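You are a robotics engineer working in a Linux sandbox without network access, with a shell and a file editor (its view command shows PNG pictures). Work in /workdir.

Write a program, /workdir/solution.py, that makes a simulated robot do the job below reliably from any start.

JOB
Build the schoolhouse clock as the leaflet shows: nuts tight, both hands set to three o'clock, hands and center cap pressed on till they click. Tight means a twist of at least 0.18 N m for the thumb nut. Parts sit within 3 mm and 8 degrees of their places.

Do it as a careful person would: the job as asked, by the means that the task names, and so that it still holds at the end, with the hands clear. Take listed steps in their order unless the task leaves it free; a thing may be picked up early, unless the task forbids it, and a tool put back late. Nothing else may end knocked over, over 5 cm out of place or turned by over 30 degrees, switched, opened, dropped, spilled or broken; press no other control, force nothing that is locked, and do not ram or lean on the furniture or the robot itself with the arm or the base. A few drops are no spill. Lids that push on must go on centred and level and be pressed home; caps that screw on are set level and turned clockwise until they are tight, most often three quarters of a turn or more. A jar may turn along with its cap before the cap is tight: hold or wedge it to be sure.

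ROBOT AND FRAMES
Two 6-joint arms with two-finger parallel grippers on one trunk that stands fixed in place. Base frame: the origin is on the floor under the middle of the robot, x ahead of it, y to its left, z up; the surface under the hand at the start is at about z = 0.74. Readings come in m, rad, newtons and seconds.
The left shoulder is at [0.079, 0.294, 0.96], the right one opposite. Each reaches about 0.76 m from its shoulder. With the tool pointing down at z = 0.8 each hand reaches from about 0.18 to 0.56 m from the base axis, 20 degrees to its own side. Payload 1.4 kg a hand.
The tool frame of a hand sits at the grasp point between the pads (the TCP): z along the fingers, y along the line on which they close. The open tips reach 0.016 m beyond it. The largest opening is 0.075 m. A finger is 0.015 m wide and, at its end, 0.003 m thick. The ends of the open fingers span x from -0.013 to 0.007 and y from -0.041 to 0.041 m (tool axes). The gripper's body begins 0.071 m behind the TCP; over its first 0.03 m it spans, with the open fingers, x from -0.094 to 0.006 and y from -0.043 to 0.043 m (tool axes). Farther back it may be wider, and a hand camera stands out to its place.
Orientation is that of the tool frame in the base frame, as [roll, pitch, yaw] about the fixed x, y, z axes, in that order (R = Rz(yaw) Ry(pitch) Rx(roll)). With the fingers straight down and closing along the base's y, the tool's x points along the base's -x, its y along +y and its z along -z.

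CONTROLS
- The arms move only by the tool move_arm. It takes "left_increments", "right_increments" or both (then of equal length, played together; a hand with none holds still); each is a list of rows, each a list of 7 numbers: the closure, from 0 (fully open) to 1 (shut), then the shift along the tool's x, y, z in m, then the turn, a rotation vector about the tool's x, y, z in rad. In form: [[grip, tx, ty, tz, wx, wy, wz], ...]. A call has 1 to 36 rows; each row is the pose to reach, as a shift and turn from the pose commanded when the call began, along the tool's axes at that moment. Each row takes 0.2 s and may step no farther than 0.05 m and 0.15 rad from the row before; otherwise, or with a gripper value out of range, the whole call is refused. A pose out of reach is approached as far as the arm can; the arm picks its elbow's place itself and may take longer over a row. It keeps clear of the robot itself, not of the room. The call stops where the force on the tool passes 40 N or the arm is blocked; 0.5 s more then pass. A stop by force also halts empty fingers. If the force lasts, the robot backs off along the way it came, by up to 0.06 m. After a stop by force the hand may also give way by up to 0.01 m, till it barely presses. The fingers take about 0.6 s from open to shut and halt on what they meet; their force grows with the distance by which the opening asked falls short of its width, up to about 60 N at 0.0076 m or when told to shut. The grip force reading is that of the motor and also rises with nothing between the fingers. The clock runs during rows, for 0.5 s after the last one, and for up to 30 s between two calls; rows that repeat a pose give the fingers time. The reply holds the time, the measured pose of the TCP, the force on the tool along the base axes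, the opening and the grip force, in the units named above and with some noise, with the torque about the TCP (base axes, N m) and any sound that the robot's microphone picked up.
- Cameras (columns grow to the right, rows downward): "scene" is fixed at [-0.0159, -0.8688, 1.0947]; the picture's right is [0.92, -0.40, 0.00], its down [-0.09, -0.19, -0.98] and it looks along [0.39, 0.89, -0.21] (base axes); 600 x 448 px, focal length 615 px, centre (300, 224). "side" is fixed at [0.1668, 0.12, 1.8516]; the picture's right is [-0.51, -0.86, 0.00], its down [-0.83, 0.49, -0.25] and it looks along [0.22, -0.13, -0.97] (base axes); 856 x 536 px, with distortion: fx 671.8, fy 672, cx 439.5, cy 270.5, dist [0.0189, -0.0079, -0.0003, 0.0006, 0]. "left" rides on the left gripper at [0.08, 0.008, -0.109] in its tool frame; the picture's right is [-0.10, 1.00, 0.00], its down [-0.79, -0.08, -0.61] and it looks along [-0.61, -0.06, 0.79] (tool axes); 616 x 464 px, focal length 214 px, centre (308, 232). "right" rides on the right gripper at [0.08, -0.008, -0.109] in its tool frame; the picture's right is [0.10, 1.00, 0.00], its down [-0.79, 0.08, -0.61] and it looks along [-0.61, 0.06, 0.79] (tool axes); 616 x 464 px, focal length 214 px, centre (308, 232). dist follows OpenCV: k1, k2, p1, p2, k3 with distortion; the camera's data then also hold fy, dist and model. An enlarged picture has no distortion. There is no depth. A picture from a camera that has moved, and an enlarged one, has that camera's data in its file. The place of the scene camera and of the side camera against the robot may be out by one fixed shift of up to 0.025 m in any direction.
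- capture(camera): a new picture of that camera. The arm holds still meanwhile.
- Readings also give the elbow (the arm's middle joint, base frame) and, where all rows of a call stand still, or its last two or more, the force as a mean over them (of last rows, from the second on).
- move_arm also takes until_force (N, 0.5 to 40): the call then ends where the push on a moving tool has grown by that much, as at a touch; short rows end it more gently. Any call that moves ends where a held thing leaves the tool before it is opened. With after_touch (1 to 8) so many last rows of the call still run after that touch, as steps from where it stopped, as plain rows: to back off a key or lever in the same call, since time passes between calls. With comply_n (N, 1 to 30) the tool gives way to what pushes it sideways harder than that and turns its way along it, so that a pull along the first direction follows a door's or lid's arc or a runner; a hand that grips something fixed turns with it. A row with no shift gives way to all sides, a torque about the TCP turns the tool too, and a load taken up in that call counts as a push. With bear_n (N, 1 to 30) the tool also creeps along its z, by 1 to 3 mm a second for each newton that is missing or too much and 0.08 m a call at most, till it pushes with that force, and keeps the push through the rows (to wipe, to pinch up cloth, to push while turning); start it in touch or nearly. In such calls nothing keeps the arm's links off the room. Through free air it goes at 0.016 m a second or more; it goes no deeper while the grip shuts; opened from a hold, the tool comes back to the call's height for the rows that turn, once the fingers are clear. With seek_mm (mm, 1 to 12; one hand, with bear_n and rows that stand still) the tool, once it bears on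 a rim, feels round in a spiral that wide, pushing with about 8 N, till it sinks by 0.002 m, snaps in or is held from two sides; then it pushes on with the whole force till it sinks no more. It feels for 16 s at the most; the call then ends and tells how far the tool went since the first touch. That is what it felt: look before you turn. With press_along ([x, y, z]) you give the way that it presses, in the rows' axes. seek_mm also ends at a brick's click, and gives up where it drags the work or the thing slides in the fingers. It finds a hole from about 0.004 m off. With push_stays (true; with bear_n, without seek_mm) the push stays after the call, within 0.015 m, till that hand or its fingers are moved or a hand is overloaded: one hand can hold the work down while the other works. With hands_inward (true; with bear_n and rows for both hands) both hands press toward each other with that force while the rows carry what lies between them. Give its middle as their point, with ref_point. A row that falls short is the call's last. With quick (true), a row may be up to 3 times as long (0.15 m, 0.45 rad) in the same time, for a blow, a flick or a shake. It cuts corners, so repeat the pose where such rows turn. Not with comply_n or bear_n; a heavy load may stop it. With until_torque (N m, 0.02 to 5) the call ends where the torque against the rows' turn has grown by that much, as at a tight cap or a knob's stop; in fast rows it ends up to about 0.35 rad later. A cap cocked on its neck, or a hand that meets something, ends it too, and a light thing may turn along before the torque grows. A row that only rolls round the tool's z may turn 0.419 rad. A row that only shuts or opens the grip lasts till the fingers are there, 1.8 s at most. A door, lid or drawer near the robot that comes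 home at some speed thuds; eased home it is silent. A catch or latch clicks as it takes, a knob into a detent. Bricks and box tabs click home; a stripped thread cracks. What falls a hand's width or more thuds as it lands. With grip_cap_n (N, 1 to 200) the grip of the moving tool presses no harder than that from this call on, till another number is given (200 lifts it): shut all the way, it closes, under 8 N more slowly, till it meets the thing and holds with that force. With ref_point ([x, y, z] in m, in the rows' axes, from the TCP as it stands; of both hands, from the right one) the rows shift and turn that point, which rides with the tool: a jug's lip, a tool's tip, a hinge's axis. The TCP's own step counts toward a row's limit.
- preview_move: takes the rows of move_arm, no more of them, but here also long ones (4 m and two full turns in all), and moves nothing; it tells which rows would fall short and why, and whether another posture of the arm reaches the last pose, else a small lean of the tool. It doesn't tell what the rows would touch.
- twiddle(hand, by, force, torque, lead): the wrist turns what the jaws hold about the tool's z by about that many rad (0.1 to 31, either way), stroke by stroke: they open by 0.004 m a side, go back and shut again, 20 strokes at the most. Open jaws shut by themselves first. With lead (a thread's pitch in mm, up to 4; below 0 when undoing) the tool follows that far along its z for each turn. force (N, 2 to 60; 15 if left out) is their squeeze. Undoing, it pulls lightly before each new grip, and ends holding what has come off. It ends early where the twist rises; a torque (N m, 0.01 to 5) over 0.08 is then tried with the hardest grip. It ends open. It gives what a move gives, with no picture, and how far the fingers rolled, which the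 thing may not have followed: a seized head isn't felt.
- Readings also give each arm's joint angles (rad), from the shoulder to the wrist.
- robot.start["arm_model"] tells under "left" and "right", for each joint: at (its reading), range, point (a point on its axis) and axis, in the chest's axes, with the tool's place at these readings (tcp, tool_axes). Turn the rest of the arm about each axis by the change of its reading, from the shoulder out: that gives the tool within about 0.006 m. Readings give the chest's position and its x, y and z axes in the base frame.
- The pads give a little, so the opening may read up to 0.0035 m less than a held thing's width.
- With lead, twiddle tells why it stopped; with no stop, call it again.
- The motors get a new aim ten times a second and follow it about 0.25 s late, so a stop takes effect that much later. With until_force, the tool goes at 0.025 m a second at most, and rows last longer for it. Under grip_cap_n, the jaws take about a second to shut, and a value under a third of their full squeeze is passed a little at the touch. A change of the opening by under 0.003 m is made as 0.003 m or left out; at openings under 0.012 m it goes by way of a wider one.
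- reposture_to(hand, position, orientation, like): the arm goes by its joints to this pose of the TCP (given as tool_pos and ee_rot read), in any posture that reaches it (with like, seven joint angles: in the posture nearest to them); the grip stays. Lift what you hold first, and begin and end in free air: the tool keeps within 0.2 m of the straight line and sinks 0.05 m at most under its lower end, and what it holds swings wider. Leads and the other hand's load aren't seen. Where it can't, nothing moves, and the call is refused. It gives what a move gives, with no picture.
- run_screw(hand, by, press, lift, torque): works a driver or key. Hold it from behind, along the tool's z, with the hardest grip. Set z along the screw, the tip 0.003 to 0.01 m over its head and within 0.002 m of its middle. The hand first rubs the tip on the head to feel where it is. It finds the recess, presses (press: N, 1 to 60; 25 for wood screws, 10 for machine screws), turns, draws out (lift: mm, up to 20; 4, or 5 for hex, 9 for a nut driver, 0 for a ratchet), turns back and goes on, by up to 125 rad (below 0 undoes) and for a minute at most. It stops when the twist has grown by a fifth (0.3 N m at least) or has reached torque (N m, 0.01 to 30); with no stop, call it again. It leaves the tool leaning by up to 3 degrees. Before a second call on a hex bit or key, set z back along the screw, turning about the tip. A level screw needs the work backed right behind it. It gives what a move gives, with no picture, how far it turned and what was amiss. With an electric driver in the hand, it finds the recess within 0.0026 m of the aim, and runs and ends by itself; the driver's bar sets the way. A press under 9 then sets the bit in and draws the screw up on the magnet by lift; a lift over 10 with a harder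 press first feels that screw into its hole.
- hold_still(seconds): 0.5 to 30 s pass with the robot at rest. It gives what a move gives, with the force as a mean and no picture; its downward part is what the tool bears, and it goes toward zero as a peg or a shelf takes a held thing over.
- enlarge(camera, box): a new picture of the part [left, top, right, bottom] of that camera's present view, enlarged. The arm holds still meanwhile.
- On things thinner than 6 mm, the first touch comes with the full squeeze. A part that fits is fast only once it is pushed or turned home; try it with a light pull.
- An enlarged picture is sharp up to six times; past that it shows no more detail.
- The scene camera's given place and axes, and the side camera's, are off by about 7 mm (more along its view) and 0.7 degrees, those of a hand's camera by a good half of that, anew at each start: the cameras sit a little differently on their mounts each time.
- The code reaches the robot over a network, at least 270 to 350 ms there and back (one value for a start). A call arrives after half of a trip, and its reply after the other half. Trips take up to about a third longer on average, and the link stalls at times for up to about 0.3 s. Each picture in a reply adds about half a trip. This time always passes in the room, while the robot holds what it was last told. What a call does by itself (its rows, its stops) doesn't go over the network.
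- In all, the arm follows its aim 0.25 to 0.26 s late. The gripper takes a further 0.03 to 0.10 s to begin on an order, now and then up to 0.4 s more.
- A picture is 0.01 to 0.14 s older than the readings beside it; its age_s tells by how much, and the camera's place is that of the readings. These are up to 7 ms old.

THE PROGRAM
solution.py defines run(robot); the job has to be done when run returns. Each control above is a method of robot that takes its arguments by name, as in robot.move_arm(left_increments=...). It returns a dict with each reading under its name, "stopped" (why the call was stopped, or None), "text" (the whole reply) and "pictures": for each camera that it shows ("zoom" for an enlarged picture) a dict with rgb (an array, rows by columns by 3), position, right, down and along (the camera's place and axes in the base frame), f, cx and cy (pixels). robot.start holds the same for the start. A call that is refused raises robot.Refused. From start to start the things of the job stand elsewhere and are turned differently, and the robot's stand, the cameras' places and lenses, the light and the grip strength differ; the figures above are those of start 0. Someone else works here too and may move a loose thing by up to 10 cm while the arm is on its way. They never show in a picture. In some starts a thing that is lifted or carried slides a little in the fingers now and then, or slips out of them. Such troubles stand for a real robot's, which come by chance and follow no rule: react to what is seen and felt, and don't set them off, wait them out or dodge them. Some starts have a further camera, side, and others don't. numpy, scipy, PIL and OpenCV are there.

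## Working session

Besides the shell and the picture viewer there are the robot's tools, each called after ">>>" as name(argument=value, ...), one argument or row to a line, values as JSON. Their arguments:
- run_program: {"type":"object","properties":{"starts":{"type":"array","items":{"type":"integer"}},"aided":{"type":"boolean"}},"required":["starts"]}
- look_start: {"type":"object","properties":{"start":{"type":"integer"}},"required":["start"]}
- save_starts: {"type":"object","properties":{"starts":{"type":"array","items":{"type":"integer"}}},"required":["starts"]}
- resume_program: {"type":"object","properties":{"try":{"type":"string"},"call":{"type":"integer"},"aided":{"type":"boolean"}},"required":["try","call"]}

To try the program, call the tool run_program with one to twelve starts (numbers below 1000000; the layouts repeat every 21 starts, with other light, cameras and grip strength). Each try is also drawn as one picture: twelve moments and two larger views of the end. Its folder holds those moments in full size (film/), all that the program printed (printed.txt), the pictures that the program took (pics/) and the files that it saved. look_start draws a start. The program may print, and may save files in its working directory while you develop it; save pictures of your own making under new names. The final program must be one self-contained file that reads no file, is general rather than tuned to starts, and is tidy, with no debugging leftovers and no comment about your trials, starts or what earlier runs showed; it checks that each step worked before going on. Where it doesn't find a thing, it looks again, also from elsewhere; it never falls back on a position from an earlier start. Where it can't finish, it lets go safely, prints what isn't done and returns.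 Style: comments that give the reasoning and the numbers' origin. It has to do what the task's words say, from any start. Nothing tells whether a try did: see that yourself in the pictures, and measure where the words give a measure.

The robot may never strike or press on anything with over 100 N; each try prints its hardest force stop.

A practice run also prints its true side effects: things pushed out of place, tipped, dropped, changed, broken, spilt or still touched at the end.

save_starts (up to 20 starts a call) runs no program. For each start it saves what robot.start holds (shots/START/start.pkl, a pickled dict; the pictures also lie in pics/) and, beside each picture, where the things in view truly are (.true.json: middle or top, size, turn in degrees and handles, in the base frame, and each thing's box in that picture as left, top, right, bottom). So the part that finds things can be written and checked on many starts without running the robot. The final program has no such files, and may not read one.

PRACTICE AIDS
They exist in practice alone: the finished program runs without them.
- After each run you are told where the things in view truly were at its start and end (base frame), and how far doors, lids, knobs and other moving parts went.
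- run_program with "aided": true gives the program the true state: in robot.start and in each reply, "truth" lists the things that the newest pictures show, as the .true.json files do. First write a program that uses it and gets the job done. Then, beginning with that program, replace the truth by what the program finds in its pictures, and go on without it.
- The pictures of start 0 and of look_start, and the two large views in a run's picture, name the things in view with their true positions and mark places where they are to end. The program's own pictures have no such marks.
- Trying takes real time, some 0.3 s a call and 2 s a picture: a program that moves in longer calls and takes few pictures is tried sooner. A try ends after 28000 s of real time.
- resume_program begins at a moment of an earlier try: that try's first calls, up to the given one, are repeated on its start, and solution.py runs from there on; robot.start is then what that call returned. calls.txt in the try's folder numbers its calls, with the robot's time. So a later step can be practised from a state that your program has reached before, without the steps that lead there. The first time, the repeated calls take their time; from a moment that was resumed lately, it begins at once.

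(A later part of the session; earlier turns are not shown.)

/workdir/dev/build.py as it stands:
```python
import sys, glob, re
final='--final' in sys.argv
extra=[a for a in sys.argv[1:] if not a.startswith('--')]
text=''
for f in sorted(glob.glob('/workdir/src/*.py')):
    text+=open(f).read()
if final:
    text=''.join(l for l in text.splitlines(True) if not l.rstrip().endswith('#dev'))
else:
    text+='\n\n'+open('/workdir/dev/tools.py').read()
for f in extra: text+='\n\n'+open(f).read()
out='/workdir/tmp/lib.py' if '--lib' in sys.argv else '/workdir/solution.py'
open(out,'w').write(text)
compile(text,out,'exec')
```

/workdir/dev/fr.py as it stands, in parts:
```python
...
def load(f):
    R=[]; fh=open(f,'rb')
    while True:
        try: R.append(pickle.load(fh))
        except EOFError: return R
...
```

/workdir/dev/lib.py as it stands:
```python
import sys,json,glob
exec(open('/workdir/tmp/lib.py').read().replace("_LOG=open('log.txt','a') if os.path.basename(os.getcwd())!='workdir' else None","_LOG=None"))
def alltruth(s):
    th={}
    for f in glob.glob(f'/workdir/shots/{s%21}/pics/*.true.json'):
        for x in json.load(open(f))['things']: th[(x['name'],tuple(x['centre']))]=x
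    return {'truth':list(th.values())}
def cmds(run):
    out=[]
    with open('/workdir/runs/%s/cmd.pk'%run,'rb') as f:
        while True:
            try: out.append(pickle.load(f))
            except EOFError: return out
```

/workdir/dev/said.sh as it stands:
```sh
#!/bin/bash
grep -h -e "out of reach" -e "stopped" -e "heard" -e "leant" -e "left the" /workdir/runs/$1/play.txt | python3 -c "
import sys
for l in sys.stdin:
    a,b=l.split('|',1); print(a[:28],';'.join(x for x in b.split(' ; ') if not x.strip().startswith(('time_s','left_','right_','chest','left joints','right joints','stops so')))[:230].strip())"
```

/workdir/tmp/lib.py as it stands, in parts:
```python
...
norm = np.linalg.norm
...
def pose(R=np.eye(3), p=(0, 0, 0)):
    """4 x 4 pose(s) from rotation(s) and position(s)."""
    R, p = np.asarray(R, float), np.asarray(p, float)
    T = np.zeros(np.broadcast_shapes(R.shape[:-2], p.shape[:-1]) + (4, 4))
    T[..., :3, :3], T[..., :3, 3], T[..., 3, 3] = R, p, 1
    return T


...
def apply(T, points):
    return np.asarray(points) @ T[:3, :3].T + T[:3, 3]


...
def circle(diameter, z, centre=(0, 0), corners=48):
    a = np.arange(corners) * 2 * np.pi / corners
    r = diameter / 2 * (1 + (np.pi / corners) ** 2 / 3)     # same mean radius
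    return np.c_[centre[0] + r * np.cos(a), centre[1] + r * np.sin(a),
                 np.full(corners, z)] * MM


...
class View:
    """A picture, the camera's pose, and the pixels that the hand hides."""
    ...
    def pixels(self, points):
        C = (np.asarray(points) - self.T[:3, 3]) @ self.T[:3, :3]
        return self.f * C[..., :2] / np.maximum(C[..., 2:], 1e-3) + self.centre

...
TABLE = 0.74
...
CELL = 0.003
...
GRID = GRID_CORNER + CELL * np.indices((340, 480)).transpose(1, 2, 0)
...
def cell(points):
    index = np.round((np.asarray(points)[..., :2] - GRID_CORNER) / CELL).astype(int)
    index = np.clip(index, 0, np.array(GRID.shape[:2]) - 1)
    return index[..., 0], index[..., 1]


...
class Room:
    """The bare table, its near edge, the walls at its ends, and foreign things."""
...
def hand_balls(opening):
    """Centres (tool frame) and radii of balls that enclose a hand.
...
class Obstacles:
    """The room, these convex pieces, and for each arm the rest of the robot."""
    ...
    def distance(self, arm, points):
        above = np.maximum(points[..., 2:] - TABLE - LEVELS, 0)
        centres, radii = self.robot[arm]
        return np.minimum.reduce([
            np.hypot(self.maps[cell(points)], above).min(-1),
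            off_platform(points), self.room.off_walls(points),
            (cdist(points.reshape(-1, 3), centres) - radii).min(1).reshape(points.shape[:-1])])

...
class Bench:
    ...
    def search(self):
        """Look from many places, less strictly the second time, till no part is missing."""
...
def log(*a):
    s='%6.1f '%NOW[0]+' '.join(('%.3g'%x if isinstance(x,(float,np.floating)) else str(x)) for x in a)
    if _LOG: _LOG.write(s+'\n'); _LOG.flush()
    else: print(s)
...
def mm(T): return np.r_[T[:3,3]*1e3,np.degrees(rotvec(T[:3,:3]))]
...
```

```bash
cd /workdir; awk '$1>505 && $1<525' runs/040_start47/log.txt | cut -c1-200; dev/said.sh 040_start47 | head; cat dev/tr.sh; cat dev/show.py
```

```text
 509.2 go right 1 3.11 [ 430.11 -386.03  790.     70.46  165.64    0.  ]
 512.9 locate nut 0.775 [ 429.   -395.1   738.46   -0.01    0.02   -1.62] moved [-1.11 -9.07 -1.54]
 515.8 locate nut 0.74 [ 429.6  -394.75  740.12   -0.01    0.06   -0.51] moved [0.6  0.35 1.66]
 518.2    close in [0.81 0.07 4.03]
 519.5    close in [ 2.77 -0.69  2.47]
 520.8    close in [ 1.2  -0.22 -0.55]
 522.0 grip nut 24.8
 523.6   tipped? 0.761 0.772 [ 0.01 -0.12 -0.79 -0.37  0.45 -1.55]
 523.6 load nut 0.761 0.516 24.8 change [ 0.06 -0.12 -0.83 -0.    0.   -1.02] in tool [ 0.96 -0.04 19.28]
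 523.6 PUT nut [366.    48.   740.     0.     0.    43.91]
 523.6 go right 3 2 [366.86  47.95 784.28   1.71 179.69   0.32]
 518.2 play right n=5 {}  the right forearm leant on something, up to 6 N
 519.5 play right n=2 {}  the right forearm leant on something, up to 10 N
 765.5 play right n=2 {}  heard: snap
 845.7 play right n=2 {}  heard: snap
 888.3 play right n=2 {}  heard: snap
#!/bin/bash
# tr.sh RUNDIR T0 T1 : log between two times
awk -v a=$2 -v b=$3 '$1>=a && $1<=b' /workdir/runs/$1/log.txt | grep -v -e tipped | tr -s ' ' | cut -c1-${4:-140}
# show.py run cols width patterns...
import sys,glob
exec(open('/workdir/tmp/lib.py').read().replace("_LOG=open('log.txt','a') if os.path.basename(os.getcwd())!='workdir' else None","_LOG=None"))
d=glob.glob('/workdir/runs/'+sys.argv[1]+'*')[0]
fs=[f for p in sys.argv[4:] for f in sorted(glob.glob(d+'/s*'+p+'*.pk'))]
ims=[]
for f in fs:
    v,th=unsnap(f); ims.append((os.path.basename(f)[1:-3],draw(v,*th)))
sheet(ims,int(sys.argv[2]),int(sys.argv[3]))
```

```bash
cd /workdir; python3 dev/build.py --lib; python3 dev/show.py 040_start54 3 500 _055_minute _057_minute _059_minute; ls runs/040_start47/ | grep -v '\.pk$' | head -20; ls runs/040_start47/film
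```

```text
calls.txt
cp-1.pkl
cp0.pkl
cp1.pkl
cp10.pkl
cp2.pkl
cp3.pkl
cp4.pkl
cp5.pkl
cp6.pkl
cp7.pkl
cp8.pkl
cp9.pkl
film
film.png
log.txt
pics
play.txt
printed.txt
solution.py
00_0s.png
01_42s.png
02_69s.png
03_106s.png
04_153s.png
05_226s.png
06_282s.png
07_391s.png
08_544s.png
09_714s.png
10_796s.png
11_905s.png
```

View /workdir/tmp/m.png

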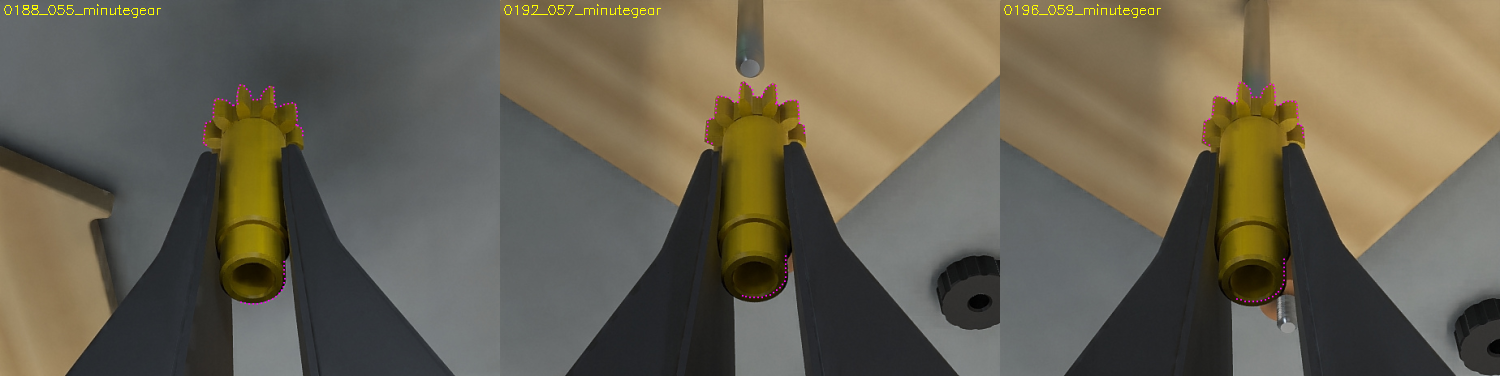

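```bash
cd /workdir; cat > dev/st1.py <<'EOF'
import re,glob,sys,numpy as np
from collections import defaultdict
E={"minute gear":61.2,"double gear":23.4,"hour gear":46.1,"dial":34.8,"hour hand":45,"minute hand":54.1,"cap":61.2,"nut":34.8}
H=defaultdict(list);C=defaultdict(list);N=defaultdict(list)
for d in sorted(sum([glob.glob('runs/%s_start*'%r) for r in sys.argv[1:]],[])):
    name=None;L=open(d+'/log.txt').read().split('\n');first=False;hs=[]
    for i,l in enumerate(L):
        m=re.search(r'PICK (.*) (left|right)',l)
        if m: name=m.group(1);first=True;hs=[];caught=False
        m=re.search(r'at \[(.*?)\] (\S+) (\S+) push 2 ',l)
        if m and name in E and not caught: hs.append(float(m.group(2))-E[name])
        m=re.search(r'CAUGHT (.*?) (\d+) ',l)
        if m:
            caught=True;C[name].append(hs[-1]);N[name].append(int(m.group(2)))
            if hs[:-1]: H[name].append(np.mean(hs[:-1]))
        m=re.search(r' load (.*?) (0\.\d+|1|0) (\S+) (\S+) change \[(.*?)\]',l)
        if m:
            c=np.array(m.group(5).split(),float)
            if not first and (np.linalg.norm(c[:3])>1.3 or np.abs(c[3:5]).max()>1 or (abs(c[5])>1.5 and name in('dial','hour hand','minute hand','back'))): print(d[5:],l[:110])
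            first=False
for k in E:
    print(k,'blocked',np.round(H[k],1),'\n   caught',np.round(C[k],1),'\n   taps',N[k])
EOF
python3 dev/st1.py 036 040
```

```text
040_start41  507.9 load nut 0.815 0.0761 24.1 change [-0.18  0.21 -2.46 -0.01 -0.01 -1.15] in tool [-1.79  0.12 21.17]
040_start44  833.8 load cap 0.632 0.627 16 change [ 3.07  1.53 -1.87  0.01  0.    3.96] in tool [ 3.76  0.23 21.68]
040_start44  866.5 load cap 0.943 0.981 15.8 change [-0.05  0.65  1.14  0.    0.   -0.14] in tool [-0.16 -0.1  19.05]
040_start48  799.5 load cap 0.742 0.636 15.6 change [ 0.36  3.38 -1.53 -2.44  1.14  0.91] in tool [ 6.51  0.82 22.2 ]
040_start49  452.5 load nut 0.539 0.102 24.1 change [-0.15 -0.1  -1.3   0.   -0.   -0.74] in tool [-0.89  0.08 20.53]
040_start54  192.6 load minute gear 0.851 0.727 10.7 change [ 1.03 -1.28 -3.   -0.02 -0.06 -0.29] in tool [-2.61 -0.3  39.
040_start58  195.3 load minute gear 0.787 0.734 10.9 change [ 0.88 -0.22 -1.18 -0.01 -0.03 -0.01] in tool [ 4.25  0.19 36.
040_start58  199.3 load minute gear 0.795 0.734 10.9 change [ 0.86 -0.27 -1.18 -0.01 -0.03  0.19] in tool [ 4.25  0.14 36.
040_start60  433.4 load dial 0.956 0.262 48.8 change [ 0.7   0.09 -1.83 -0.11  0.03 -0.14] in tool [-0.67  0.1  25.  ]
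040_start60  915.5 load cap 0.727 0.709 15.8 change [-0.72  0.17  1.15  0.    0.   -4.26] in tool [ 1.22 -0.12 18.6 ]
minute gear blocked [-1.4 -1.5] 
   caught [-10.6  -7.3  -9.5  -9.4  -7.2  -6.3  -7.2  -9.8  -7.9  -7.   -7.4  -6.1
  -3.6  -8.9 -11.1 -10.4  -8.4  -7.8] 
   taps [1, 1, 1, 1, 1, 2, 1, 3, 1, 1, 1, 1, 1, 1, 1, 1, 1, 1]
double gear blocked [ 0.  -0.3 -1.  -1.9  0.3 -0.9 -0.5] 
   caught [ -5.1  -9.3  -3.  -14.6  -4.1  -5.9  -4.7  -9.   -8.8  -6.6  -3.8  -7.5
  -9.2  -7.8  -9.3  -5.4  -8.6] 
   taps [3, 4, 1, 2, 1, 1, 2, 1, 1, 1, 1, 4, 1, 2, 2, 1, 1]
hour gear blocked [ 1.8  0.1 -0.3  2.1 -0.6 -0.1  0.2 -0.2] 
   caught [-7.9 -5.7 -5.8 -6.3 -6.8 -5.6 -5.4 -5.9 -5.7 -7.2 -5.5 -7.9 -5.8 -4.9
 -5.4 -5.6] 
   taps [2, 1, 2, 1, 1, 2, 2, 2, 2, 1, 1, 1, 1, 5, 1, 2]
dial blocked [-0.1] 
   caught [ -9.4  -9.6  -8.5  -9.4  -8.7  -9.1  -9.   -7.1  -8.4  -9.8  -9.8  -9.
  -8.2 -10.3  -9.5] 
   taps [1, 1, 1, 1, 1, 1, 2, 1, 1, 1, 1, 1, 1, 1, 1]
hour hand blocked [-0.6  0.4 -0.2] 
   caught [-6.4 -5.4 -6.8 -5.4 -6.1 -6.2 -6.4 -6.3 -6.5 -6.9 -6.3 -6.6 -6.6] 
   taps [2, 1, 1, 9, 1, 1, 1, 1, 1, 1, 1, 1, 2]
minute hand blocked [ 0.1 -0.5] 
   caught [-6.9 -4.6 -4.5 -5.8 -6.7 -6.5 -6.8 -5.9 -6.3 -6.4 -6.5 -5.5 -6.6] 
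   taps [1, 1, 10, 1, 1, 1, 1, 1, 1, 1, 1, 6, 1]
cap blocked [-0.8] 
   caught [-5.7 -5.8 -5.1 -5.9 -5.8 -5.3 -5.9 -5.3 -3.3 -6.  -6.1 -5.8] 
   taps [1, 1, 1, 1, 1, 2, 1, 1, 1, 1, 1, 1]
nut blocked [] 
   caught [] 
   taps []
```

```bash
cd /workdir; grep -h -A1 "tipped?" runs/040_*/log.txt runs/036_*/log.txt | grep -v '^--' | paste - - | grep -v "load nut" | tr -s ' ' | sed 's/change.*in tool//' | cut -c1-150 | head -70
```

```text
 294.4 tipped? 0.848 0.948 [ 0.31 -0.27 -0.13 -1.96 -0.65 -0.29]	 294.4 load dial 0.848 0.824 49  [ 1.43 0.11 23.61]
 764.2 tipped? 0.796 0.796 [ 0.2 0.38 -0.68 2.17 0.13 2. ]	 764.2 load cap 0.796 0.759 16  [ 0.35 -0.16 18.89]
 170.2 tipped? 0.642 0.654 [-0.08 0.05 0.09 0.39 0.6 2.73]	 170.2 load cap 0.642 0.66 15.8  [-1.23 -0.15 20.15]
 281.2 tipped? 0.777 0.779 [ 0.01 -0.02 -0.04 -0.03 0.09 11.98]	 281.2 load double gear 0.777 0.778 14.3  [ 9.13 -0.04 23.6 ]
 724.4 tipped? 0.828 0.828 [-0.26 0.03 -0.4 1.23 0.51 -0.16]	 724.4 load hour hand 0.828 0.836 25.1  [ 0.14 0.01 19.48]
 803.0 tipped? 0.841 0.835 [-0.11 -0.07 -0.13 -2. 0.28 0.09]	 803.0 load minute hand 0.841 0.84 18.9  [-0.09 -0.02 17.84]
 847.4 tipped? 0.66 0.736 [-0.25 0.21 -0.2 2.34 3.85 1.96]	 847.4 load cap 0.66 0.654 15.8  [-1.08 0.08 18.12]
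 725.5 tipped? 0.714 0.714 [-0.05 0.03 0.06 0.75 0.09 -0.04]	 725.5 load hour hand 0.714 0.714 25.8  [-1.63 -0.1 18.01]
 825.6 tipped? 0.569 0.576 [ 0.18 0.1 0.43 1.85 -3.06 -4. ]	 825.6 load cap 0.569 0.593 16  [ 4.98 0.09 19.62]
 833.8 tipped? 0.632 0.614 [ 4.85 2.55 -3.04 0.96 0.39 10.81]	 833.8 load cap 0.632 0.627 16  [ 3.76 0.23 21.68]
 870.8 tipped? 0.731 0.731 [-0.24 0.31 0.16 2.28 2.35 -1.03]	 870.8 load cap 0.731 0.673 15.8  [-0.17 -0.21 19.27]
 428.5 tipped? 0.835 0.835 [ 0.05 -0.04 0.26 -0.24 -0.03 0.14]	 428.5 load dial 0.835 0.833 49  [10.27 0.06 19.66]
 742.8 tipped? 0.659 0.681 [-0.06 -0.03 0.17 -0.09 -0.3 -0.28]	 742.8 load hour hand 0.659 0.67 25.7  [-0.5 -0.02 19.36]
 697.6 tipped? 0.742 0.764 [-0.14 -0.02 0.05 -0.01 1.31 0.25]	 697.6 load hour hand 0.742 0.756 25.8  [-0.66 0.1 18.61]
 793.2 tipped? 0.631 0.631 [-0.04 0.44 0.66 2.69 -0.79 -5.95]	 793.2 load cap 0.631 0.134 15.6  [ 8.07 0.19 18.87]
 799.5 tipped? 0.636 0.742 [ 0.36 3.38 -1.53 -2.44 1.14 0.91]	 799.5 load cap 0.742 0.636 15.6  [ 6.51 0.82 22.2 ]
 211.9 tipped? 0.821 0.821 [ 0.06 -0.02 -0.01 -0.05 -0.11 -0.04]	 211.9 load back 0.821 0.822 5.2  [18.39 -0.1 40.61]
 341.6 tipped? 0.849 0.842 [ 0.01 -0. -0.04 -0.11 0.02 22.5 ]	 341.6 load hour gear 0.849 0.832 19.6  [-0.16 -0. 24.65]
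 721.7 tipped? 0.757 0.741 [-0.26 0.05 0.45 -0.3 0.33 0. ]	 721.7 load hour hand 0.757 0.759 25.2  [-1.24 0. 18.66]
 900.5 tipped? 0.833 0.889 [ 0.14 0.07 0.03 0.42 -2.02 -0.33]	 900.5 load cap 0.833 0.8 15.9  [-0.44 0.05 19.06]
 196.7 tipped? 0.844 0.895 [-1.11 1.42 3.51 -1. -1.53 0.35]	 196.7 load minute gear 0.844 0.846 10.7  [-2.53 -0.31 38.92]
 303.9 tipped? 0.788 0.788 [-0.03 0.05 0.02 0.05 -0.02 12.21]	 303.9 load double gear 0.788 0.784 13.3  [10.75 0.03 23.25]
 350.4 tipped? 0.827 0.826 [-0.01 0.07 0.01 0.1 0.06 0.03]	 350.4 load hour gear 0.827 0.826 19.8  [ 9.21 0.05 25.38]
 708.7 tipped? 0.765 0.765 [-0.17 0.01 0.26 0.33 0.19 -0.04]	 708.7 load hour hand 0.765 0.765 25.7  [-1.18 0.07 18. ]
 191.3 tipped? 0.775 0.78 [ 0.41 0.14 0.01 -1.96 0.02 34.78]	 191.3 load minute gear 0.775 0.476 10.9  [ 4.89 0.09 35.05]
 195.3 tipped? 0.787 0.805 [ 0.19 -0.14 -0.27 -1.93 0.16 -1.09]	 195.3 load minute gear 0.787 0.734 10.9  [ 4.25 0.19 36.38]
 199.3 tipped? 0.795 0.789 [ 0.24 -0.06 -0.25 0.56 -1.21 0.69]	 199.3 load minute gear 0.795 0.734 10.9  [ 4.25 0.14 36.38]
 645.0 tipped? 0.769 0.754 [-0.28 -0.01 -0.33 -1.01 1.2 0.28]	 645.0 load hour hand 0.769 0.746 25.2  [ 0.29 -0.05 18.73]
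 759.7 tipped? 0.846 0.846 [-0.27 0.17 -2.78 0.34 0.64 3.25]	 759.7 load cap 0.846 0 15.6  [-1.43 -0.26 22.02]
 763.9 tipped? 0.717 0.717 [-0.02 -0.17 -0.2 -1.18 0.61 1.74]	 763.9 load cap 0.717 0.692 15.6  [-1.57 -0.18 22.35]
 769.4 tipped? 0.453 0.463 [-0.45 -0.37 -0.65 -3.07 -1.64 0.6 ]	 769.4 load cap 0.453 0.423 15.6  [-1.21 -0.19 21.82]
 351.7 tipped? 0.833 0.833 [-0.02 0.04 0.13 -0.01 0.34 11.64]	 351.7 load hour gear 0.833 0.776 19.4  [12.1 0.05 22.84]
 857.1 tipped? 0.6 0.604 [ 0.08 -0.08 -0.21 -0.25 -0.08 -0.14]	 857.1 load hour hand 0.6 0.604 25.7  [-0.86 -0.01 18.25]
1006.5 tipped? 0.82 0.784 [ 0.11 0.15 0.18 0.39 0.89 -1.38]	1006.5 load cap 0.82 0.8 15.6  [-0.97 -0.03 19.24]
 236.6 tipped? 0.791 0.828 [-2.02 0.69 0.92 0.31 -0.05 -0.14]	 236.6 load minute gear 0.791 0.659 11  [20.06 0.08 28.29]
 242.6 tipped? 0.835 0.846 [-0.34 0.04 0.14 0.02 -0.03 0.29]	 242.6 load minute gear 0.835 0.824 11  [20.2 0.03 27.94]
 299.6 tipped? 0.849 0.849 [-0.03 0.06 -0.04 0.48 0.15 24.07]	 299.6 load double gear 0.849 0.85 13.2  [-0.48 0.07 24.06]
 329.8 tipped? 0.807 0.81 [ 0.05 -0.01 0.09 0.11 -0.46 11.21]	 329.8 load hour gear 0.807 0.76 19.6  [ 0.75 0.08 25.01]
 335.8 tipped? 0.47 0.528 [-0.28 -0.09 2.09 -1.49 8.78 -0.13]	 335.8 load hour gear 0.47 0.481 19.4  [ 0.73 0.09 24.99]
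 804.7 tipped? 0.757 0.75 [-0.11 -0.02 0.18 0.35 0.08 0. ]	 804.7 load hour hand 0.757 0.776 25  [ 0.05 0.06 18.44]
 869.3 tipped? 0.816 0.792 [-0.21 0.15 0.39 1.41 -0.35 -0.12]	 869.3 load minute hand 0.816 0.776 18.6  [ 0.24 0.07 19.39]
 915.5 tipped? 0.727 0.709 [-1.01 0.27 1.46 0.11 1.9 -3.47]	 915.5 load cap 0.727 0.709 15.8  [ 1.22 -0.12 18.6 ]
 260.6 tipped? 0.821 0.812 [ 0.01 -0.02 0.04 -0.5 -0.25 35.81]	 260.6 load minute gear 0.821 0.854 10.9  [11.22 0.07 35.18]
 264.7 tipped? 0.807 0.782 [-0.12 0.03 0.18 -0.51 -0.73 35.78]	 264.7 load minute gear 0.807 0.805 10.9  [11.3 0.09 35.03]
 725.6 tipped? 0.746 0.763 [-0.1 0.1 -0.1 1.42 0.43 -0.21]	 725.6 load hour hand 0.746 0.763 25.2  [-0.6 0.07 17.97]
 831.4 tipped? 0.755 0.788 [ 0.31 -0.18 0.39 -1.14 -0.24 -0.32]	 831.4 load cap 0.755 0.792 16  [ 0.59 0.1 18.69]
 378.2 tipped? 0.712 0.749 [-0.09 -0.06 -0.72 0.37 -0.51 0.05]	 378.2 load dial 0.712 48.9  [ 1.28 0.1 22.27]
 389.1 tipped? 0.742 0.775 [-0.04 -0.15 -0.14 0.33 -0.34 0.01]	 389.1 load dial 0.742 48.9  [ 1.32 0.09 22.29]
 396.3 tipped? 0.758 0.78 [-0.02 -0.13 -0.09 0.27 -0.19 0.01]	 396.3 load dial 0.758 48.9  [ 1.35 0.07 22.29]
 266.1 tipped? 0.769 0.78 [ 0.13 0. -0.14 0.08 0.08 0.03]	 266.1 load double gear 0.769 14.3  [ 9.38 -0.04 24.03]
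 368.9 tipped? 0.797 0.775 [-0.21 0.25 0.18 0.29 0.03 0.04]	 368.9 load dial 0.797 48.8  [ 0.61 0.19 22.66]
 313.2 tipped? 0.834 0.833 [ 0. 0.02 -0. 0.06 0.02 -0.05]	 313.2 load hour gear 0.834 19.6  [ 7.52 -0.08 25.44]
 355.8 tipped? 0.723 0.769 [-0.1 -0.02 0.23 0.88 0.67 -0.21]	 355.8 load dial 0.723 48.9  [ 0.07 0.27 22.54]
 362.8 tipped? 0.741 0.766 [ 0.18 0.14 -0.05 0.85 0.68 0.03]	 362.8 load dial 0.741 48.9  [-0.03 0.27 22.54]
 369.8 tipped? 0.777 0.805 [ 0.2 -0.22 0.03 0.76 0.63 0.13]	 369.8 load dial 0.777 48.9  [ 0.16 0.39 22.42]
1206.1 tipped? 0.635 0.64 [-0.05 0.05 0.06 1.05 0.38 0.05]	1206.1 load hour hand 0.635 25.8  [-1.55 -0.11 18.8 ]
 207.5 tipped? 0.849 0.849 [-0.08 -0.05 0.07 -0.11 0.17 -0.12]	 207.5 load double gear 0.849 13.9  [ 7.71 0.04 24.27]
 312.0 tipped? 0.759 0.756 [-0.26 0.14 0.35 0.13 1.1 0.11]	 312.0 load dial 0.759 47.5  [-0.01 0.28 20.92]
 249.9 tipped? 0.848 0.86 [ 0.71 -0.79 0.28 -0.01 0.1 0.25]	 249.9 load hour gear 0.848 19.9  [ 8.4 -0.07 24.25]
 257.7 tipped? 0.849 0.843 [0.01 0.02 0. 0.13 0.03 0. ]	 257.7 load hour gear 0.849 19.9  [ 8.39 -0.04 24.26]
 301.0 tipped? 0.779 0.755 [-0.24 0.15 -0.11 -0.31 0.94 0.01]	 301.0 load dial 0.779 47.6  [ 0.3 0.18 22.41]
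 311.1 tipped? 0.822 0.781 [ 0.02 0.21 0.35 -0.22 0.75 -0.08]	 311.1 load dial 0.822 47.6  [ 0.31 0.15 22.18]
 318.0 tipped? 0.786 0.779 [ 0.14 0.19 0.18 -0.22 0.58 -0.08]	 318.0 load dial 0.786 47.6  [ 0.42 0.1 22.14]
 231.3 tipped? 0.848 0.858 [ 0.26 -0.21 0.63 -0.14 0.29 -0.1 ]	 231.3 load back 0.848 5.3  [13.46 0.15 41.44]
```

```bash
cd /workdir; python3 - <<'EOF'
exec(open('/workdir/tmp/lib.py').read())
import pickle
d='runs/040_start47'
f=open(d+'/cmd.pk','rb')
while True:
    try: r=pickle.load(f)
    except EOFError: break
    if 508<r[0]<524: print(r[0],r[1],r[2],r[3][-1],r[4],r[5],r[6])
S=pickle.load(open(d+'/cp4.pkl','rb'))
for a in S['arms']: print(a['side'],mm(a['home']),a['flaws'])
EOF
awk '$1>490 && $1<510' runs/040_start47/log.txt | cut -c1-150; grep -n "^ 518.2" runs/040_start47/play.txt | cut -c1-900
```

```text
509.2 left ['travel', 'go', 'rest', 'pick'] [ 0.05 -0.23  1.96  1.47 -0.01 -0.02] [ 0.05 -0.22  1.97  1.46 -0.01 -0.02] [-0.047, -0.222, 0.0, 1.965, 1.464, 1.555, -0.017] [-0.2, -1.9, -0.9]
512.9 right ['travel', 'go', 'pick', 'carry'] [-0.25  0.74  1.58  0.74  0.03 -0.56] [-0.25  0.72  1.58  0.75  0.03 -0.55] [-0.244, 0.721, 0.0, 1.585, 0.754, 1.539, 0.548] [-5.4, 2.0, 3.0]
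515.8 right ['follow', 'glide', 'settle', 'pick'] [-0.27  0.77  1.58  0.71  0.03 -0.53] [-0.27  0.77  1.58  0.71  0.03 -0.54] [-0.271, 0.771, 0.0, 1.576, 0.716, 1.536, 0.534] [4.3, -1.2, -1.3]
518.2 right ['follow', 'glide', 'settle', 'close_in'] [-0.27  0.81  1.59  0.66  0.03 -0.53] [-0.27  0.8   1.59  0.66  0.03 -0.53] [-0.272, 0.801, 0.0, 1.592, 0.661, 1.536, 0.534] [-1.7, 0.5, 0.7]
519.5 right ['follow', 'glide', 'settle', 'close_in'] [-0.27  0.82  1.59  0.66  0.03 -0.54] [-0.27  0.81  1.58  0.66  0.03 -0.53] [-0.272, 0.808, 0.0, 1.585, 0.66, 1.536, 0.534] [0.8, 0.8, 0.4]
520.8 right ['follow', 'glide', 'settle', 'close_in'] [-0.27  0.82  1.59  0.66  0.03 -0.54] [-0.27  0.81  1.59  0.65  0.03 -0.54] [-0.272, 0.813, 0.0, 1.592, 0.651, 1.536, 0.536] [1.5, 0.6, 0.8]
522.0 right ['set_fingers', 'grip', 'pick', 'carry'] [-0.27  0.82  1.59  0.66  0.03 -0.54] [-0.27  0.81  1.59  0.66  0.03 -0.54] [-0.272, 0.813, 0.0, 1.592, 0.656, 1.536, 0.536] [2.8, -0.1, 1.5]
523.6 right ['follow', 'glide', 'rise', 'pick'] [-0.27  0.78  1.58  0.72  0.03 -0.54] [-0.27  0.78  1.59  0.72  0.04 -0.54] [-0.271, 0.78, 0.0, 1.588, 0.717, 1.536, 0.538] [-3.1, 1.9, 0.4]
left [ 220.  300. 1000.    0.  180.    0.] [-0.05 -0.04  0.   -0.04  0.01  0.02  0.05  0.02  0.12  0.01]
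right [ 220. -300. 1000.    0.  180.    0.] [-0.03 -0.01  0.01  0.07 -0.03  0.04  0.03  0.02  0.09  0.  ]
 490.6    at [-0.19  1.11] 32.3 0 push 0 [0.6, -0.6, 0.4] 
 496.8 clock 0.986 [ 335.54 -104.29  740.67   -0.04    0.14  163.09]
 496.8 FITTED nut 0.563 [-0.67 -0.69  0.01 -0.    0.   -3.99]
 496.8 go right 1 2 [ 220. -300. 1000.    0.  180.    0.]
 504.0 ===== 5 calls 292 cpu 13.1
 504.0 NUT 1.17 28.1
 504.0 PLAN nut pick 0.0134 seat 0 direct inf staged 1.25
 504.0 PICK nut right 5.5 0
 504.0 go left 1 8.75 [ 220.  300. 1000.    0.  180.    0.]
 509.2 go right 1 3.11 [ 430.11 -386.03  790.     70.46  165.64    0.  ]
178: 518.2 play right n=5 {} | time_s: 518.2 ; left_tool_pos: [0.2137, 0.3056, 0.9979] ; left_ee_rot: [-3.126, -0.065, -3.11] ; left_ft_force: [0.4, -0.9, -0.7] ; left_wrist_torque: [-0.02, -0.04, 0.01] ; left_gripper_width: 0.0 ; left_grip_force: 41.8 ; left_joint angles: [-0.049, -0.222, 0.0, 1.963, 1.464, 1.555, -0.017] ; left_elbow: [0.0222, 0.298, 1.218] ; right_tool_pos: [0.456, -0.3811, 0.7633] ; right_ee_rot: [3.068, 0.057, 2.335] ; right_ft_force: [-1.7, 0.5, 0.7] ; right_wrist_torque: [0.01, -0.02, -0.03] ; right_gripper_width: 0.0428 ; right_grip_force: 0.0 ; right_joint angles: [-0.272, 0.801, 0.0, 1.592, 0.661, 1.536, 0.534] ; right_elbow: [0.2619, -0.3561, 1.1439] ; right joints allow a turn about the tool's z of: [1.571, -2.618] ; the right forearm leant on something, up to 6 N ; chest position: [-0.0, -0.0001, 0.9601] ; chest axes: [[1.0, 0.0, 0.0], [0.0, 1.0, 0.0], [0.0,
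```

```bash
cd /workdir; ls shots/5/pics; python3 - <<'EOF'
import json,cv2,numpy as np,glob
for t in json.load(open('shots/5/pics/000_scene.true.json')) if isinstance(json.load(open('shots/5/pics/000_scene.true.json')),list) else json.load(open('shots/5/pics/000_scene.true.json'))['things']:
    print({k:t[k] for k in t if k in('name','centre','size','yaw')})
a=cv2.imread('runs/040_start47/film/07_391s.png');b=cv2.imread('runs/040_start47/film/08_544s.png');c=cv2.imread('shots/5/pics/000_right.png')
h=420
cv2.imwrite('tmp/m.png',np.hstack([cv2.resize(x,(int(x.shape[1]*h/x.shape[0]),h)) for x in (a,b,c)]))
EOF
```

```text
000_left.json
000_left.png
000_left.true.json
000_right.json
000_right.png
000_right.true.json
000_scene.json
000_scene.png
000_scene.true.json
000_side.json
000_side.png
000_side.true.json
{'name': 'clock back', 'centre': [0.496, -0.114, 0.77], 'size': [0.16, 0.186, 0.061], 'yaw': -135.0}
{'name': 'minute gear', 'centre': [0.345, -0.042, 0.763], 'size': [0.019, 0.018, 0.046], 'yaw': 151.0}
{'name': 'double gear', 'centre': [0.435, -0.241, 0.747], 'size': [0.051, 0.051, 0.015], 'yaw': 24.0}
{'name': 'hour gear', 'centre': [0.418, 0.053, 0.755], 'size': [0.054, 0.054, 0.03], 'yaw': 48.0}
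{'name': 'clock dial', 'centre': [0.658, 0.007, 0.746], 'size': [0.16, 0.184, 0.012], 'yaw': 137.0}
{'name': 'thumb nut', 'centre': [0.453, -0.372, 0.745], 'size': [0.026, 0.026, 0.01], 'yaw': 106.0}
{'name': 'thumb nut', 'centre': [0.407, -0.023, 0.745], 'size': [0.026, 0.026, 0.01], 'yaw': 130.0}
{'name': 'thumb nut', 'centre': [0.536, -0.253, 0.745], 'size': [0.026, 0.026, 0.01], 'yaw': -157.0}
{'name': 'short hour hand', 'centre': [0.283, -0.091, 0.744], 'size': [0.052, 0.027, 0.008], 'yaw': 15.0}
{'name': 'long minute hand', 'centre': [0.493, 0.113, 0.744], 'size': [0.02, 0.067, 0.008], 'yaw': -122.0}
{'name': 'center cap', 'centre': [0.37, -0.32, 0.745], 'size': [0.017, 0.017, 0.011], 'yaw': 28.0}
{'name': 'yellow bead', 'centre': [0.223, -0.316, 0.748], 'size': [0.034, 0.034, 0.016], 'yaw': -135.0}
{'name': 'red bead', 'centre': [0.269, -0.363, 0.748], 'size': [0.034, 0.034, 0.016], 'yaw': -135.0}
{'name': 'blue bead', 'centre': [0.176, -0.269, 0.748], 'size': [0.034, 0.034, 0.016], 'yaw': -135.0}
{'name': 'blue bead', 'centre': [0.176, -0.363, 0.748], 'size': [0.034, 0.034, 0.016], 'yaw': -135.0}
{'name': 'red bead', 'centre': [0.223, -0.409, 0.748], 'size': [0.034, 0.034, 0.016], 'yaw': -135.0}
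```

View /workdir/tmp/m.png

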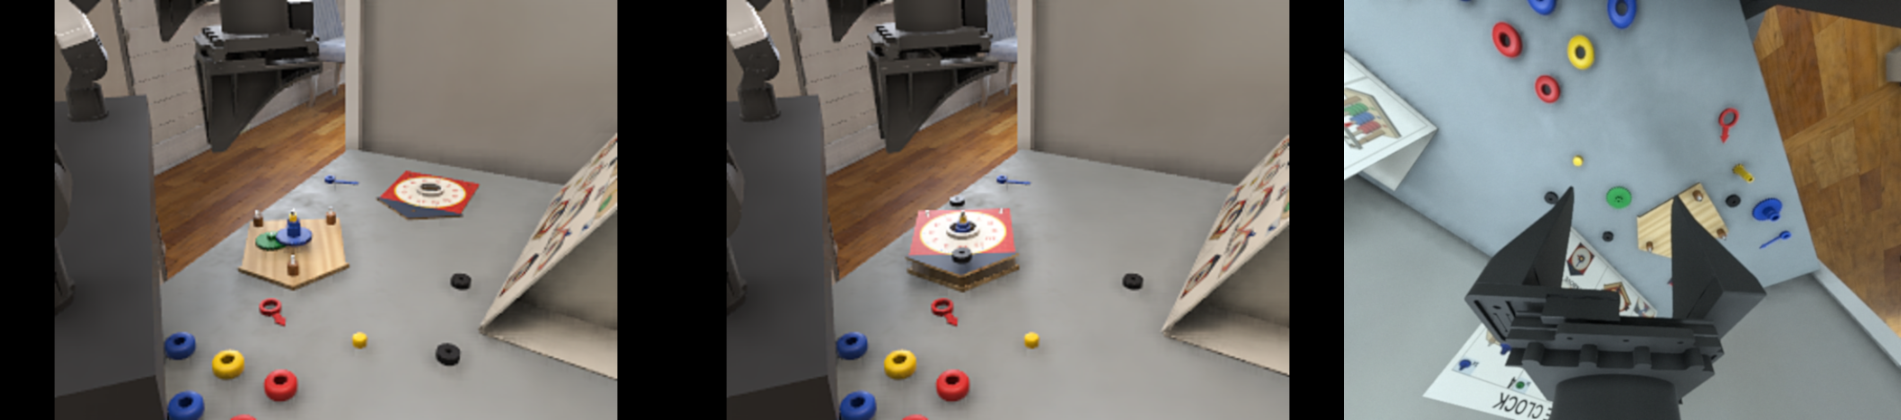

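```bash
cd /workdir; cat dev/dry.py | head -40; python3 - <<'EOF'
exec(open('/workdir/tmp/lib.py').read())
import pickle
d='runs/040_start47'
S=pickle.load(open(d+'/cp-1.pkl','rb'))
room=Room.__new__(Room); room.__dict__.update(S['room'])
T=pose(Rotation.from_rotvec(np.radians([70.46,165.64,0])).as_matrix(),(0.4296,-0.3947,0.759))
c,r=hand_balls(0.043)
P=apply(T,c)
ob=Obstacles(room,[],{0:(np.array([[9,9,9.]]),np.array([0.]))})
dd=ob.distance(0,P)-r
for k in np.argsort(dd)[:6]: print(c[k]*1e3,r[k]*1e3,P[k]*1e3,dd[k]*1e3)
im=np.dstack([room.bare*90+room.heights/0.25*160]*3).astype(np.uint8)
im=cv2.resize(im,None,fx=3,fy=3,interpolation=cv2.INTER_NEAREST)
for p,rr in zip(P,r):
    i,j=cell(p); cv2.circle(im,(int(j)*3,int(i)*3),int(rr/CELL*3),(0,0,255),1)
im=im[::-1,::-1][250:800,750:1400]
ims=[im]
for rgb,f,cc,Tc,h in S['views'][4:8]:
    v=View(rgb.astype(np.float32),f,cc,Tc)
    g=np.dstack([GRID,np.full(GRID.shape[:2],TABLE)])
    uv=v.pixels(g).astype(np.float32)
    w=cv2.remap(rgb,cv2.resize(uv,None,fx=3,fy=3),None,cv2.INTER_LINEAR)[...,::-1]
    ims.append(w[::-1,::-1][250:800,750:1400])
cv2.imwrite('tmp/m.png',np.hstack([ims[0],ims[2],ims[3]]))
EOF
```

```text
# planner dry run: python3 dev/dry.py [-v] files...
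exec(open('/workdir/dev/lib.py').read())
VERB='-v' in sys.argv
_log=log; out=[]
def log(*a):
    if VERB: _log(*a)
    if a[0]=='station': out.append('st(%.2f,%.2f) c%.1f n%.2f f%.2f'%(*a[1],a[2],a[3],a[4]))
    if a[0]=='go' and -1e9<a[3]<-8: 
        arm,poses,room,needed,ob,op,pts=job.why; k=np.argmin(room-needed); c,r=hand_balls(op); P=np.vstack([apply(poses[k],c),pts[k]]); rr=np.r_[r,np.zeros(len(pts[k]))]
        d=ob.distance(arm,P)-rr; b=np.argmin(d)
        out.append('\n   !go%.0f [%d/%d room %.0f need %.0f ball %s at %s d %.0f ends %.0f %.0f wall %s]\n  '%(a[3],k,len(poses),room[k]*1e3,needed[k]*1e3,(c[b]*1e3).round() if b<len(c) else 'load',(P[b]*1e3).round(),d[b]*1e3,room[0]*1e3,room[-1]*1e3,ob.room.ends)+' end%s'%(poses[-1][:3,3]*1e3).round())
def checkpoint(*a): pass
class R: start=pickle.load(open('/workdir/shots/0/start.pkl','rb'))
SH={'minute gear':'mg','double gear':'dg','hour gear':'hg','dial':'D','nut':'n','hour hand':'hh','minute hand':'mh','cap':'c','back':'B'}
def put_at(arm,T): arm.reading=arm.aim=arm.nominal(T)
def travel(arm,stops,opening=None,pace=1):
    put_at(arm,stops[-1])
    if opening is not None: arm.width=arm.opening=opening
Arm.travel=travel
class Dry(Job):
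    def pick(s,arm,part,yaw,tilt):
        H=grasp(part.name,yaw,tilt); s.rest(arm.partner); s.go(arm,shift(z=headroom(part.name)+.01)@part.pose@H,opening_for(part.name))
        put_at(arm,shift(z=.022)@part.pose@H); arm.load,arm.grasp,arm.held,part.pose=part,H,inv(H),None; arm.width=GRIPS[part.name][0]*MM
        out.append('%s:%s%d'%(SH[part.name],arm.side[0].upper(),round(tilt*10)))
    def drag(s,part,arm,opening,T,way):
        s.rest(arm.partner); s.go(arm,shift(z=.03)@T,opening); put_at(arm,shift(*way)@shift(z=.03)@T)
        part.pose=shift(*way*(.55 if part.name in LARGE else .85-.008/norm(way)))@part.pose; out.append('%s:%sdrag%.0f'%(SH[part.name],arm.side[0].upper(),norm(way)*1e3))
    def put(s,arm,T):
        s.go(arm,arm.tool_for(shift(z=.025)@T)); p=arm.load; put_at(arm,arm.tool_for(shift(z=headroom(p.name))@T)); p.pose=T; arm.load=None; out[-1]+='>'
    def fit_part(s,part):
        place,turn,hover,_,final=SEATS[part.name]
        arm,yaw,tilt,more=s.prepare(part,s.seat_efforts(part.name,s.back.pose)); s.pick(arm,part,yaw,tilt)
        F=Fitting(s,arm,part,place,(turn or 0)+more); s.go(arm,F.goal(hover)); part.seat=shift(*np.r_[place,final]*MM)@spin(F.turn); arm.load=None; part.done=True
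    def slide_clock(s,clock): out.append('TURN%d'%np.degrees(wrap(yaw_of(clock)-yaw_of(s.back.pose)))); s.back.pose=clock
    def hold_down(s,arm,T): s.rest(arm.partner); s.go(arm,shift(z=.025)@s.back.pose@T,0); out.append('gap%.0f'%(s.best_gap*1e3))
    def start_nut(s,F): s.go(F.arm,F.goal(F.hover)); F.part.seat=shift(*np.r_[F.place,28]*MM); F.arm.load=None
    def screw_down(s,*a): pass
    def let_go(s,*a): pass
    def see_clock(s,*a): pass
    def inspect(s,arm,part): part.done=True
[-22.   25.5 -10. ] 7.276410983970289 [ 463.23 -392.86  769.  ] 26.218536315060206
[-34.   29.5 -30. ] 9.930809415763244 [ 474.43 -398.73  789.  ] 26.682694203849916
[-10.   25.5 -10. ] 7.132971756046902 [ 454.91 -384.22  769.  ] 28.735034952042852
[-17.   29.5 -30. ] 9.716893997892706 [ 462.64 -386.49  789.  ] 30.407922304781838
[-78.  46. -85.] 21.069508569839854 [ 516.84 -418.99  843.99] 30.417049998145586
[-80.   33.5 -58. ] 16.420296039818776 [ 509.22 -429.1   816.99] 32.090262783309825
```

View /workdir/tmp/m.png

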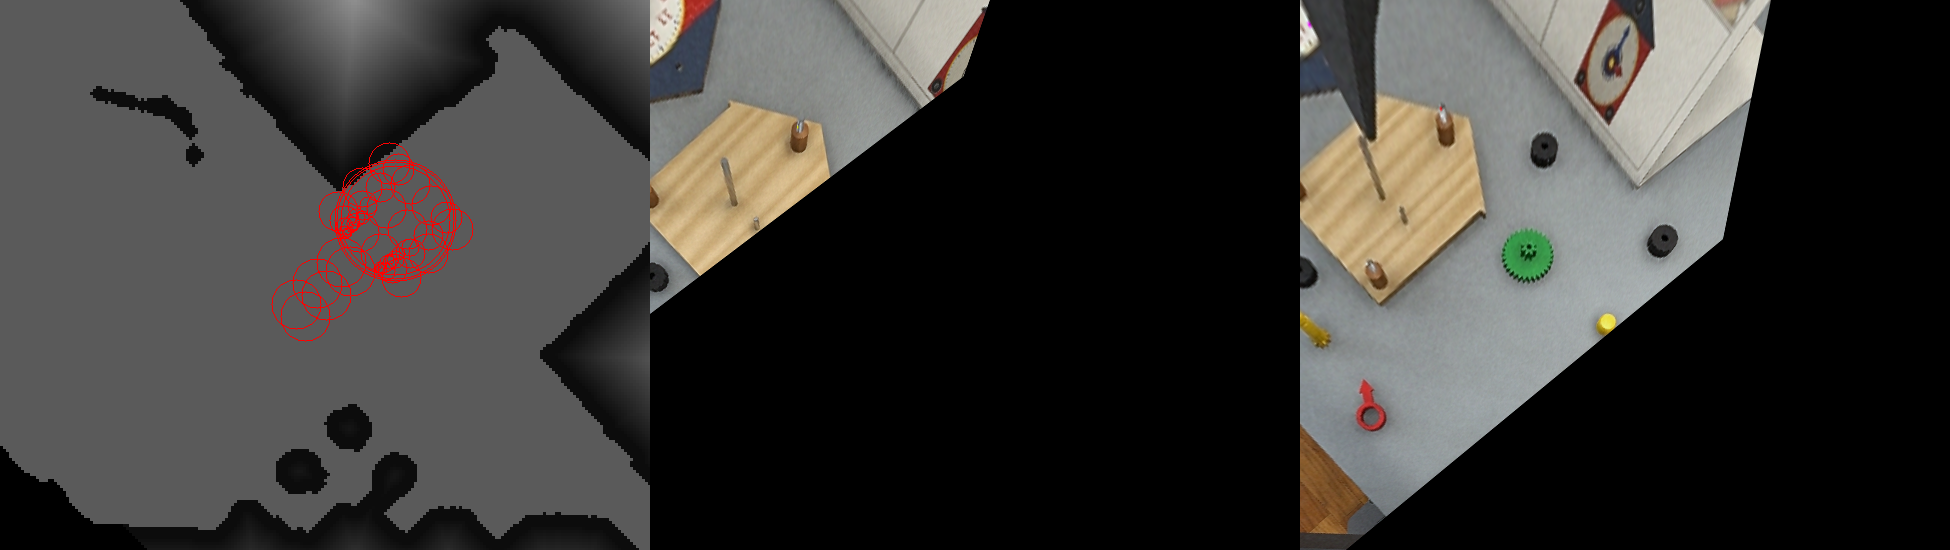

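```bash
cd /workdir; grep -n -B32 -A12 "sits too high" runs/040_start60/log.txt | grep -v -e "tipped" | tr -s ' ' | cut -c1-130; for d in runs/040_start*; do awk '/PLAN dial/{f=1} f&&/ clock /{last=$0} f&&/CAUGHT dial/{before=last;g=1} g&&/ clock /{print before; print $0; exit}' $d/log.txt | sed 's/\[ */[/' | awk '{printf "%s ", $6} END{print ""}'; done
```

```text
162- 342.7 at [-0.11 -0.44] 39.9 0 push 2 [1.7, 1.5, 3.7] 
163- 344.1 at [-0.08 -0.62] 39.9 0 push 2 [0.5, 0.5, 1.8] 
164- 345.6 at [ 0.45 -1.04] 36.7 0 push 2 [-0.7, -0.3, 1.4] 
165- 347.1 at [ 0.37 -2.6 ] 29 0 push 2 [-1.2, -1.3, 0.6] 
166- 348.8 at [ 0.81 -1.29] 22.7 0 push 2 [1.3, 0.8, 0.4] 
167- 350.4 at [-0.27 -1.49] 15.1 0 push 2 [1.3, 2.4, 0.9] 
168- 355.4 clock 0.957 [372.8 -47.57 741.69 0.17 0.16 -50.67]
169- 355.4 FITTED hour gear 0.565 [ 0.33 0.36 -1.36 -0. -0.03 4.14]
170- 355.4 ===== 3 calls 227 cpu 11.5
171- 355.4 PLAN dial pick 0.0602 seat 0.025 direct 0.329 staged inf
172- 355.4 go right 3 2 [ 220. -300. 1000. 0. 180. 0.]
173- 361.6 go left 1 2 [373.02 -46.12 830.87 127.52 115.5 -12.65]
174- 365.7 clock 0.935 [375.22 -53.56 745.06 -0.27 -0.02 -51. ]
175- 367.5 clock 0.916 [376.51 -52.44 746.07 -0.34 0. -50.74]
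176- 367.5 PICK dial left 5.5 0.2
177- 367.5 go left 3 -3.83 [553.26 226.27 792.97 -76.96 151.15 7.72]
178- 377.6 locate dial 0.915 [556.18 226.85 741.34 0.32 -0.5 98.61] moved [ 1.95 -0.74 1.34]
179- 380.1 locate dial 0.916 [555.78 226.77 741.13 0.41 -0.48 98.58] moved [-0.4 -0.09 -0.21]
180- 382.6 close in [-2.01 -1.66 -0.34]
181- 383.9 close in [-0.32 0.09 0.4 ]
182- 385.7 grip dial 47.2
183- 387.2 load dial 0.931 0.604 47.2 change [-0.33 0.61 -0.15 -0.02 -0.34 0.01] in tool [ 3.58 0.2 23.27]
184- 387.2 go left 3 -1.73 [376.77 -50.94 844.58 127.48 115.62 -13.22]
185- 397.1 load dial 0.937 0.921 47.2 change [-0.11 -0.01 0.18 -0.08 -0.15 0.01] in tool [ 3.62 0.11 23.07]
186- 400.5 at [-1.28 1.03] 60.7 -2.63e-05 push 0 [-4.5, 4.2, -2.2] 
187- 402.1 at [-2.37 0.02] 46.7 -0.000427 push 0 [-1.6, 3.3, -1.4] 
188- 403.8 at [-1. 0.38] 38.7 0.00195 push 0 [0.4, -1.5, -0.8] 
189- 403.8 load dial 0.952 0.947 47.2 change [-0.01 0.01 0.02 -0.03 -0.07 0.02] in tool [ 3.62 0.11 23.05]
190- 406.8 at [-1.46 0.13] 24.5 -0.000211 push 2 [-3.1, 4.0, 0.1] 
191- 406.8 CAUGHT dial 1 [-1.46 0.13] in tool [ 1.11 -0.94]
192- 408.2 at [-1.35 -1.27] 24.1 -0.00228 push 2 [1.7, -1.7, 2.6] 
193- 413.0 clock 0.966 [374.53 -51.74 746.46 -0.44 0.16 -50.85]
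194: 413.0 TROUBLE the dial sits too high
195- 417.0 go left 1 5.84 [ 210.3 245.14 1000. 31.34 177.25 0. ]
196- 421.1 go right 1 3.46 [ 374.79 -51.48 843.46 -77.21 -162.43 0.66]
197- 426.4 clock 0.986 [370.29 -47.52 741.41 0.09 0.21 -50.56]
198- 428.2 clock 0.99 [370.71 -47.54 742.09 0.1 0.15 -50.57]
199- 431.6 close in [-1.24 -1.02 1.17]
200- 433.4 grip dial 48.8
201- 433.4 load dial 0.956 0.262 48.8 change [ 0.7 0.09 -1.83 -0.11 0.03 -0.14] in tool [-0.67 0.1 25. ]
202- 435.8 at [-0.14 -0.54] 24.7 -0.000395 push 0 [-1.7, -1.9, -0.3] 
203- 437.6 at [0.35 0.39] 24.7 -0.000345 push 0 [1.1, 0.4, -0.7] 
204- 439.4 at [-0.01 -0.35] 24.3 -0.000135 push 0 [-1.4, -0.4, 0.1] 
205- 440.9 at [ 0.65 -0.6 ] 23.5 -0.000382 push 2 [-1.2, -0.3, 2.0] 
206- 445.6 clock 0.987 [371.56 -47.53 742.11 0.18 0.11 -50.49]
741.59 741.65 
745.12 744.93 
741.88 742.57 
742.43 742.55 
742.64 742.58 
741.41 741.43 

742.84 743.44 
742.69 742.58 
741.74 741.72 
746.07 746.46 
744.96 745.1 
```

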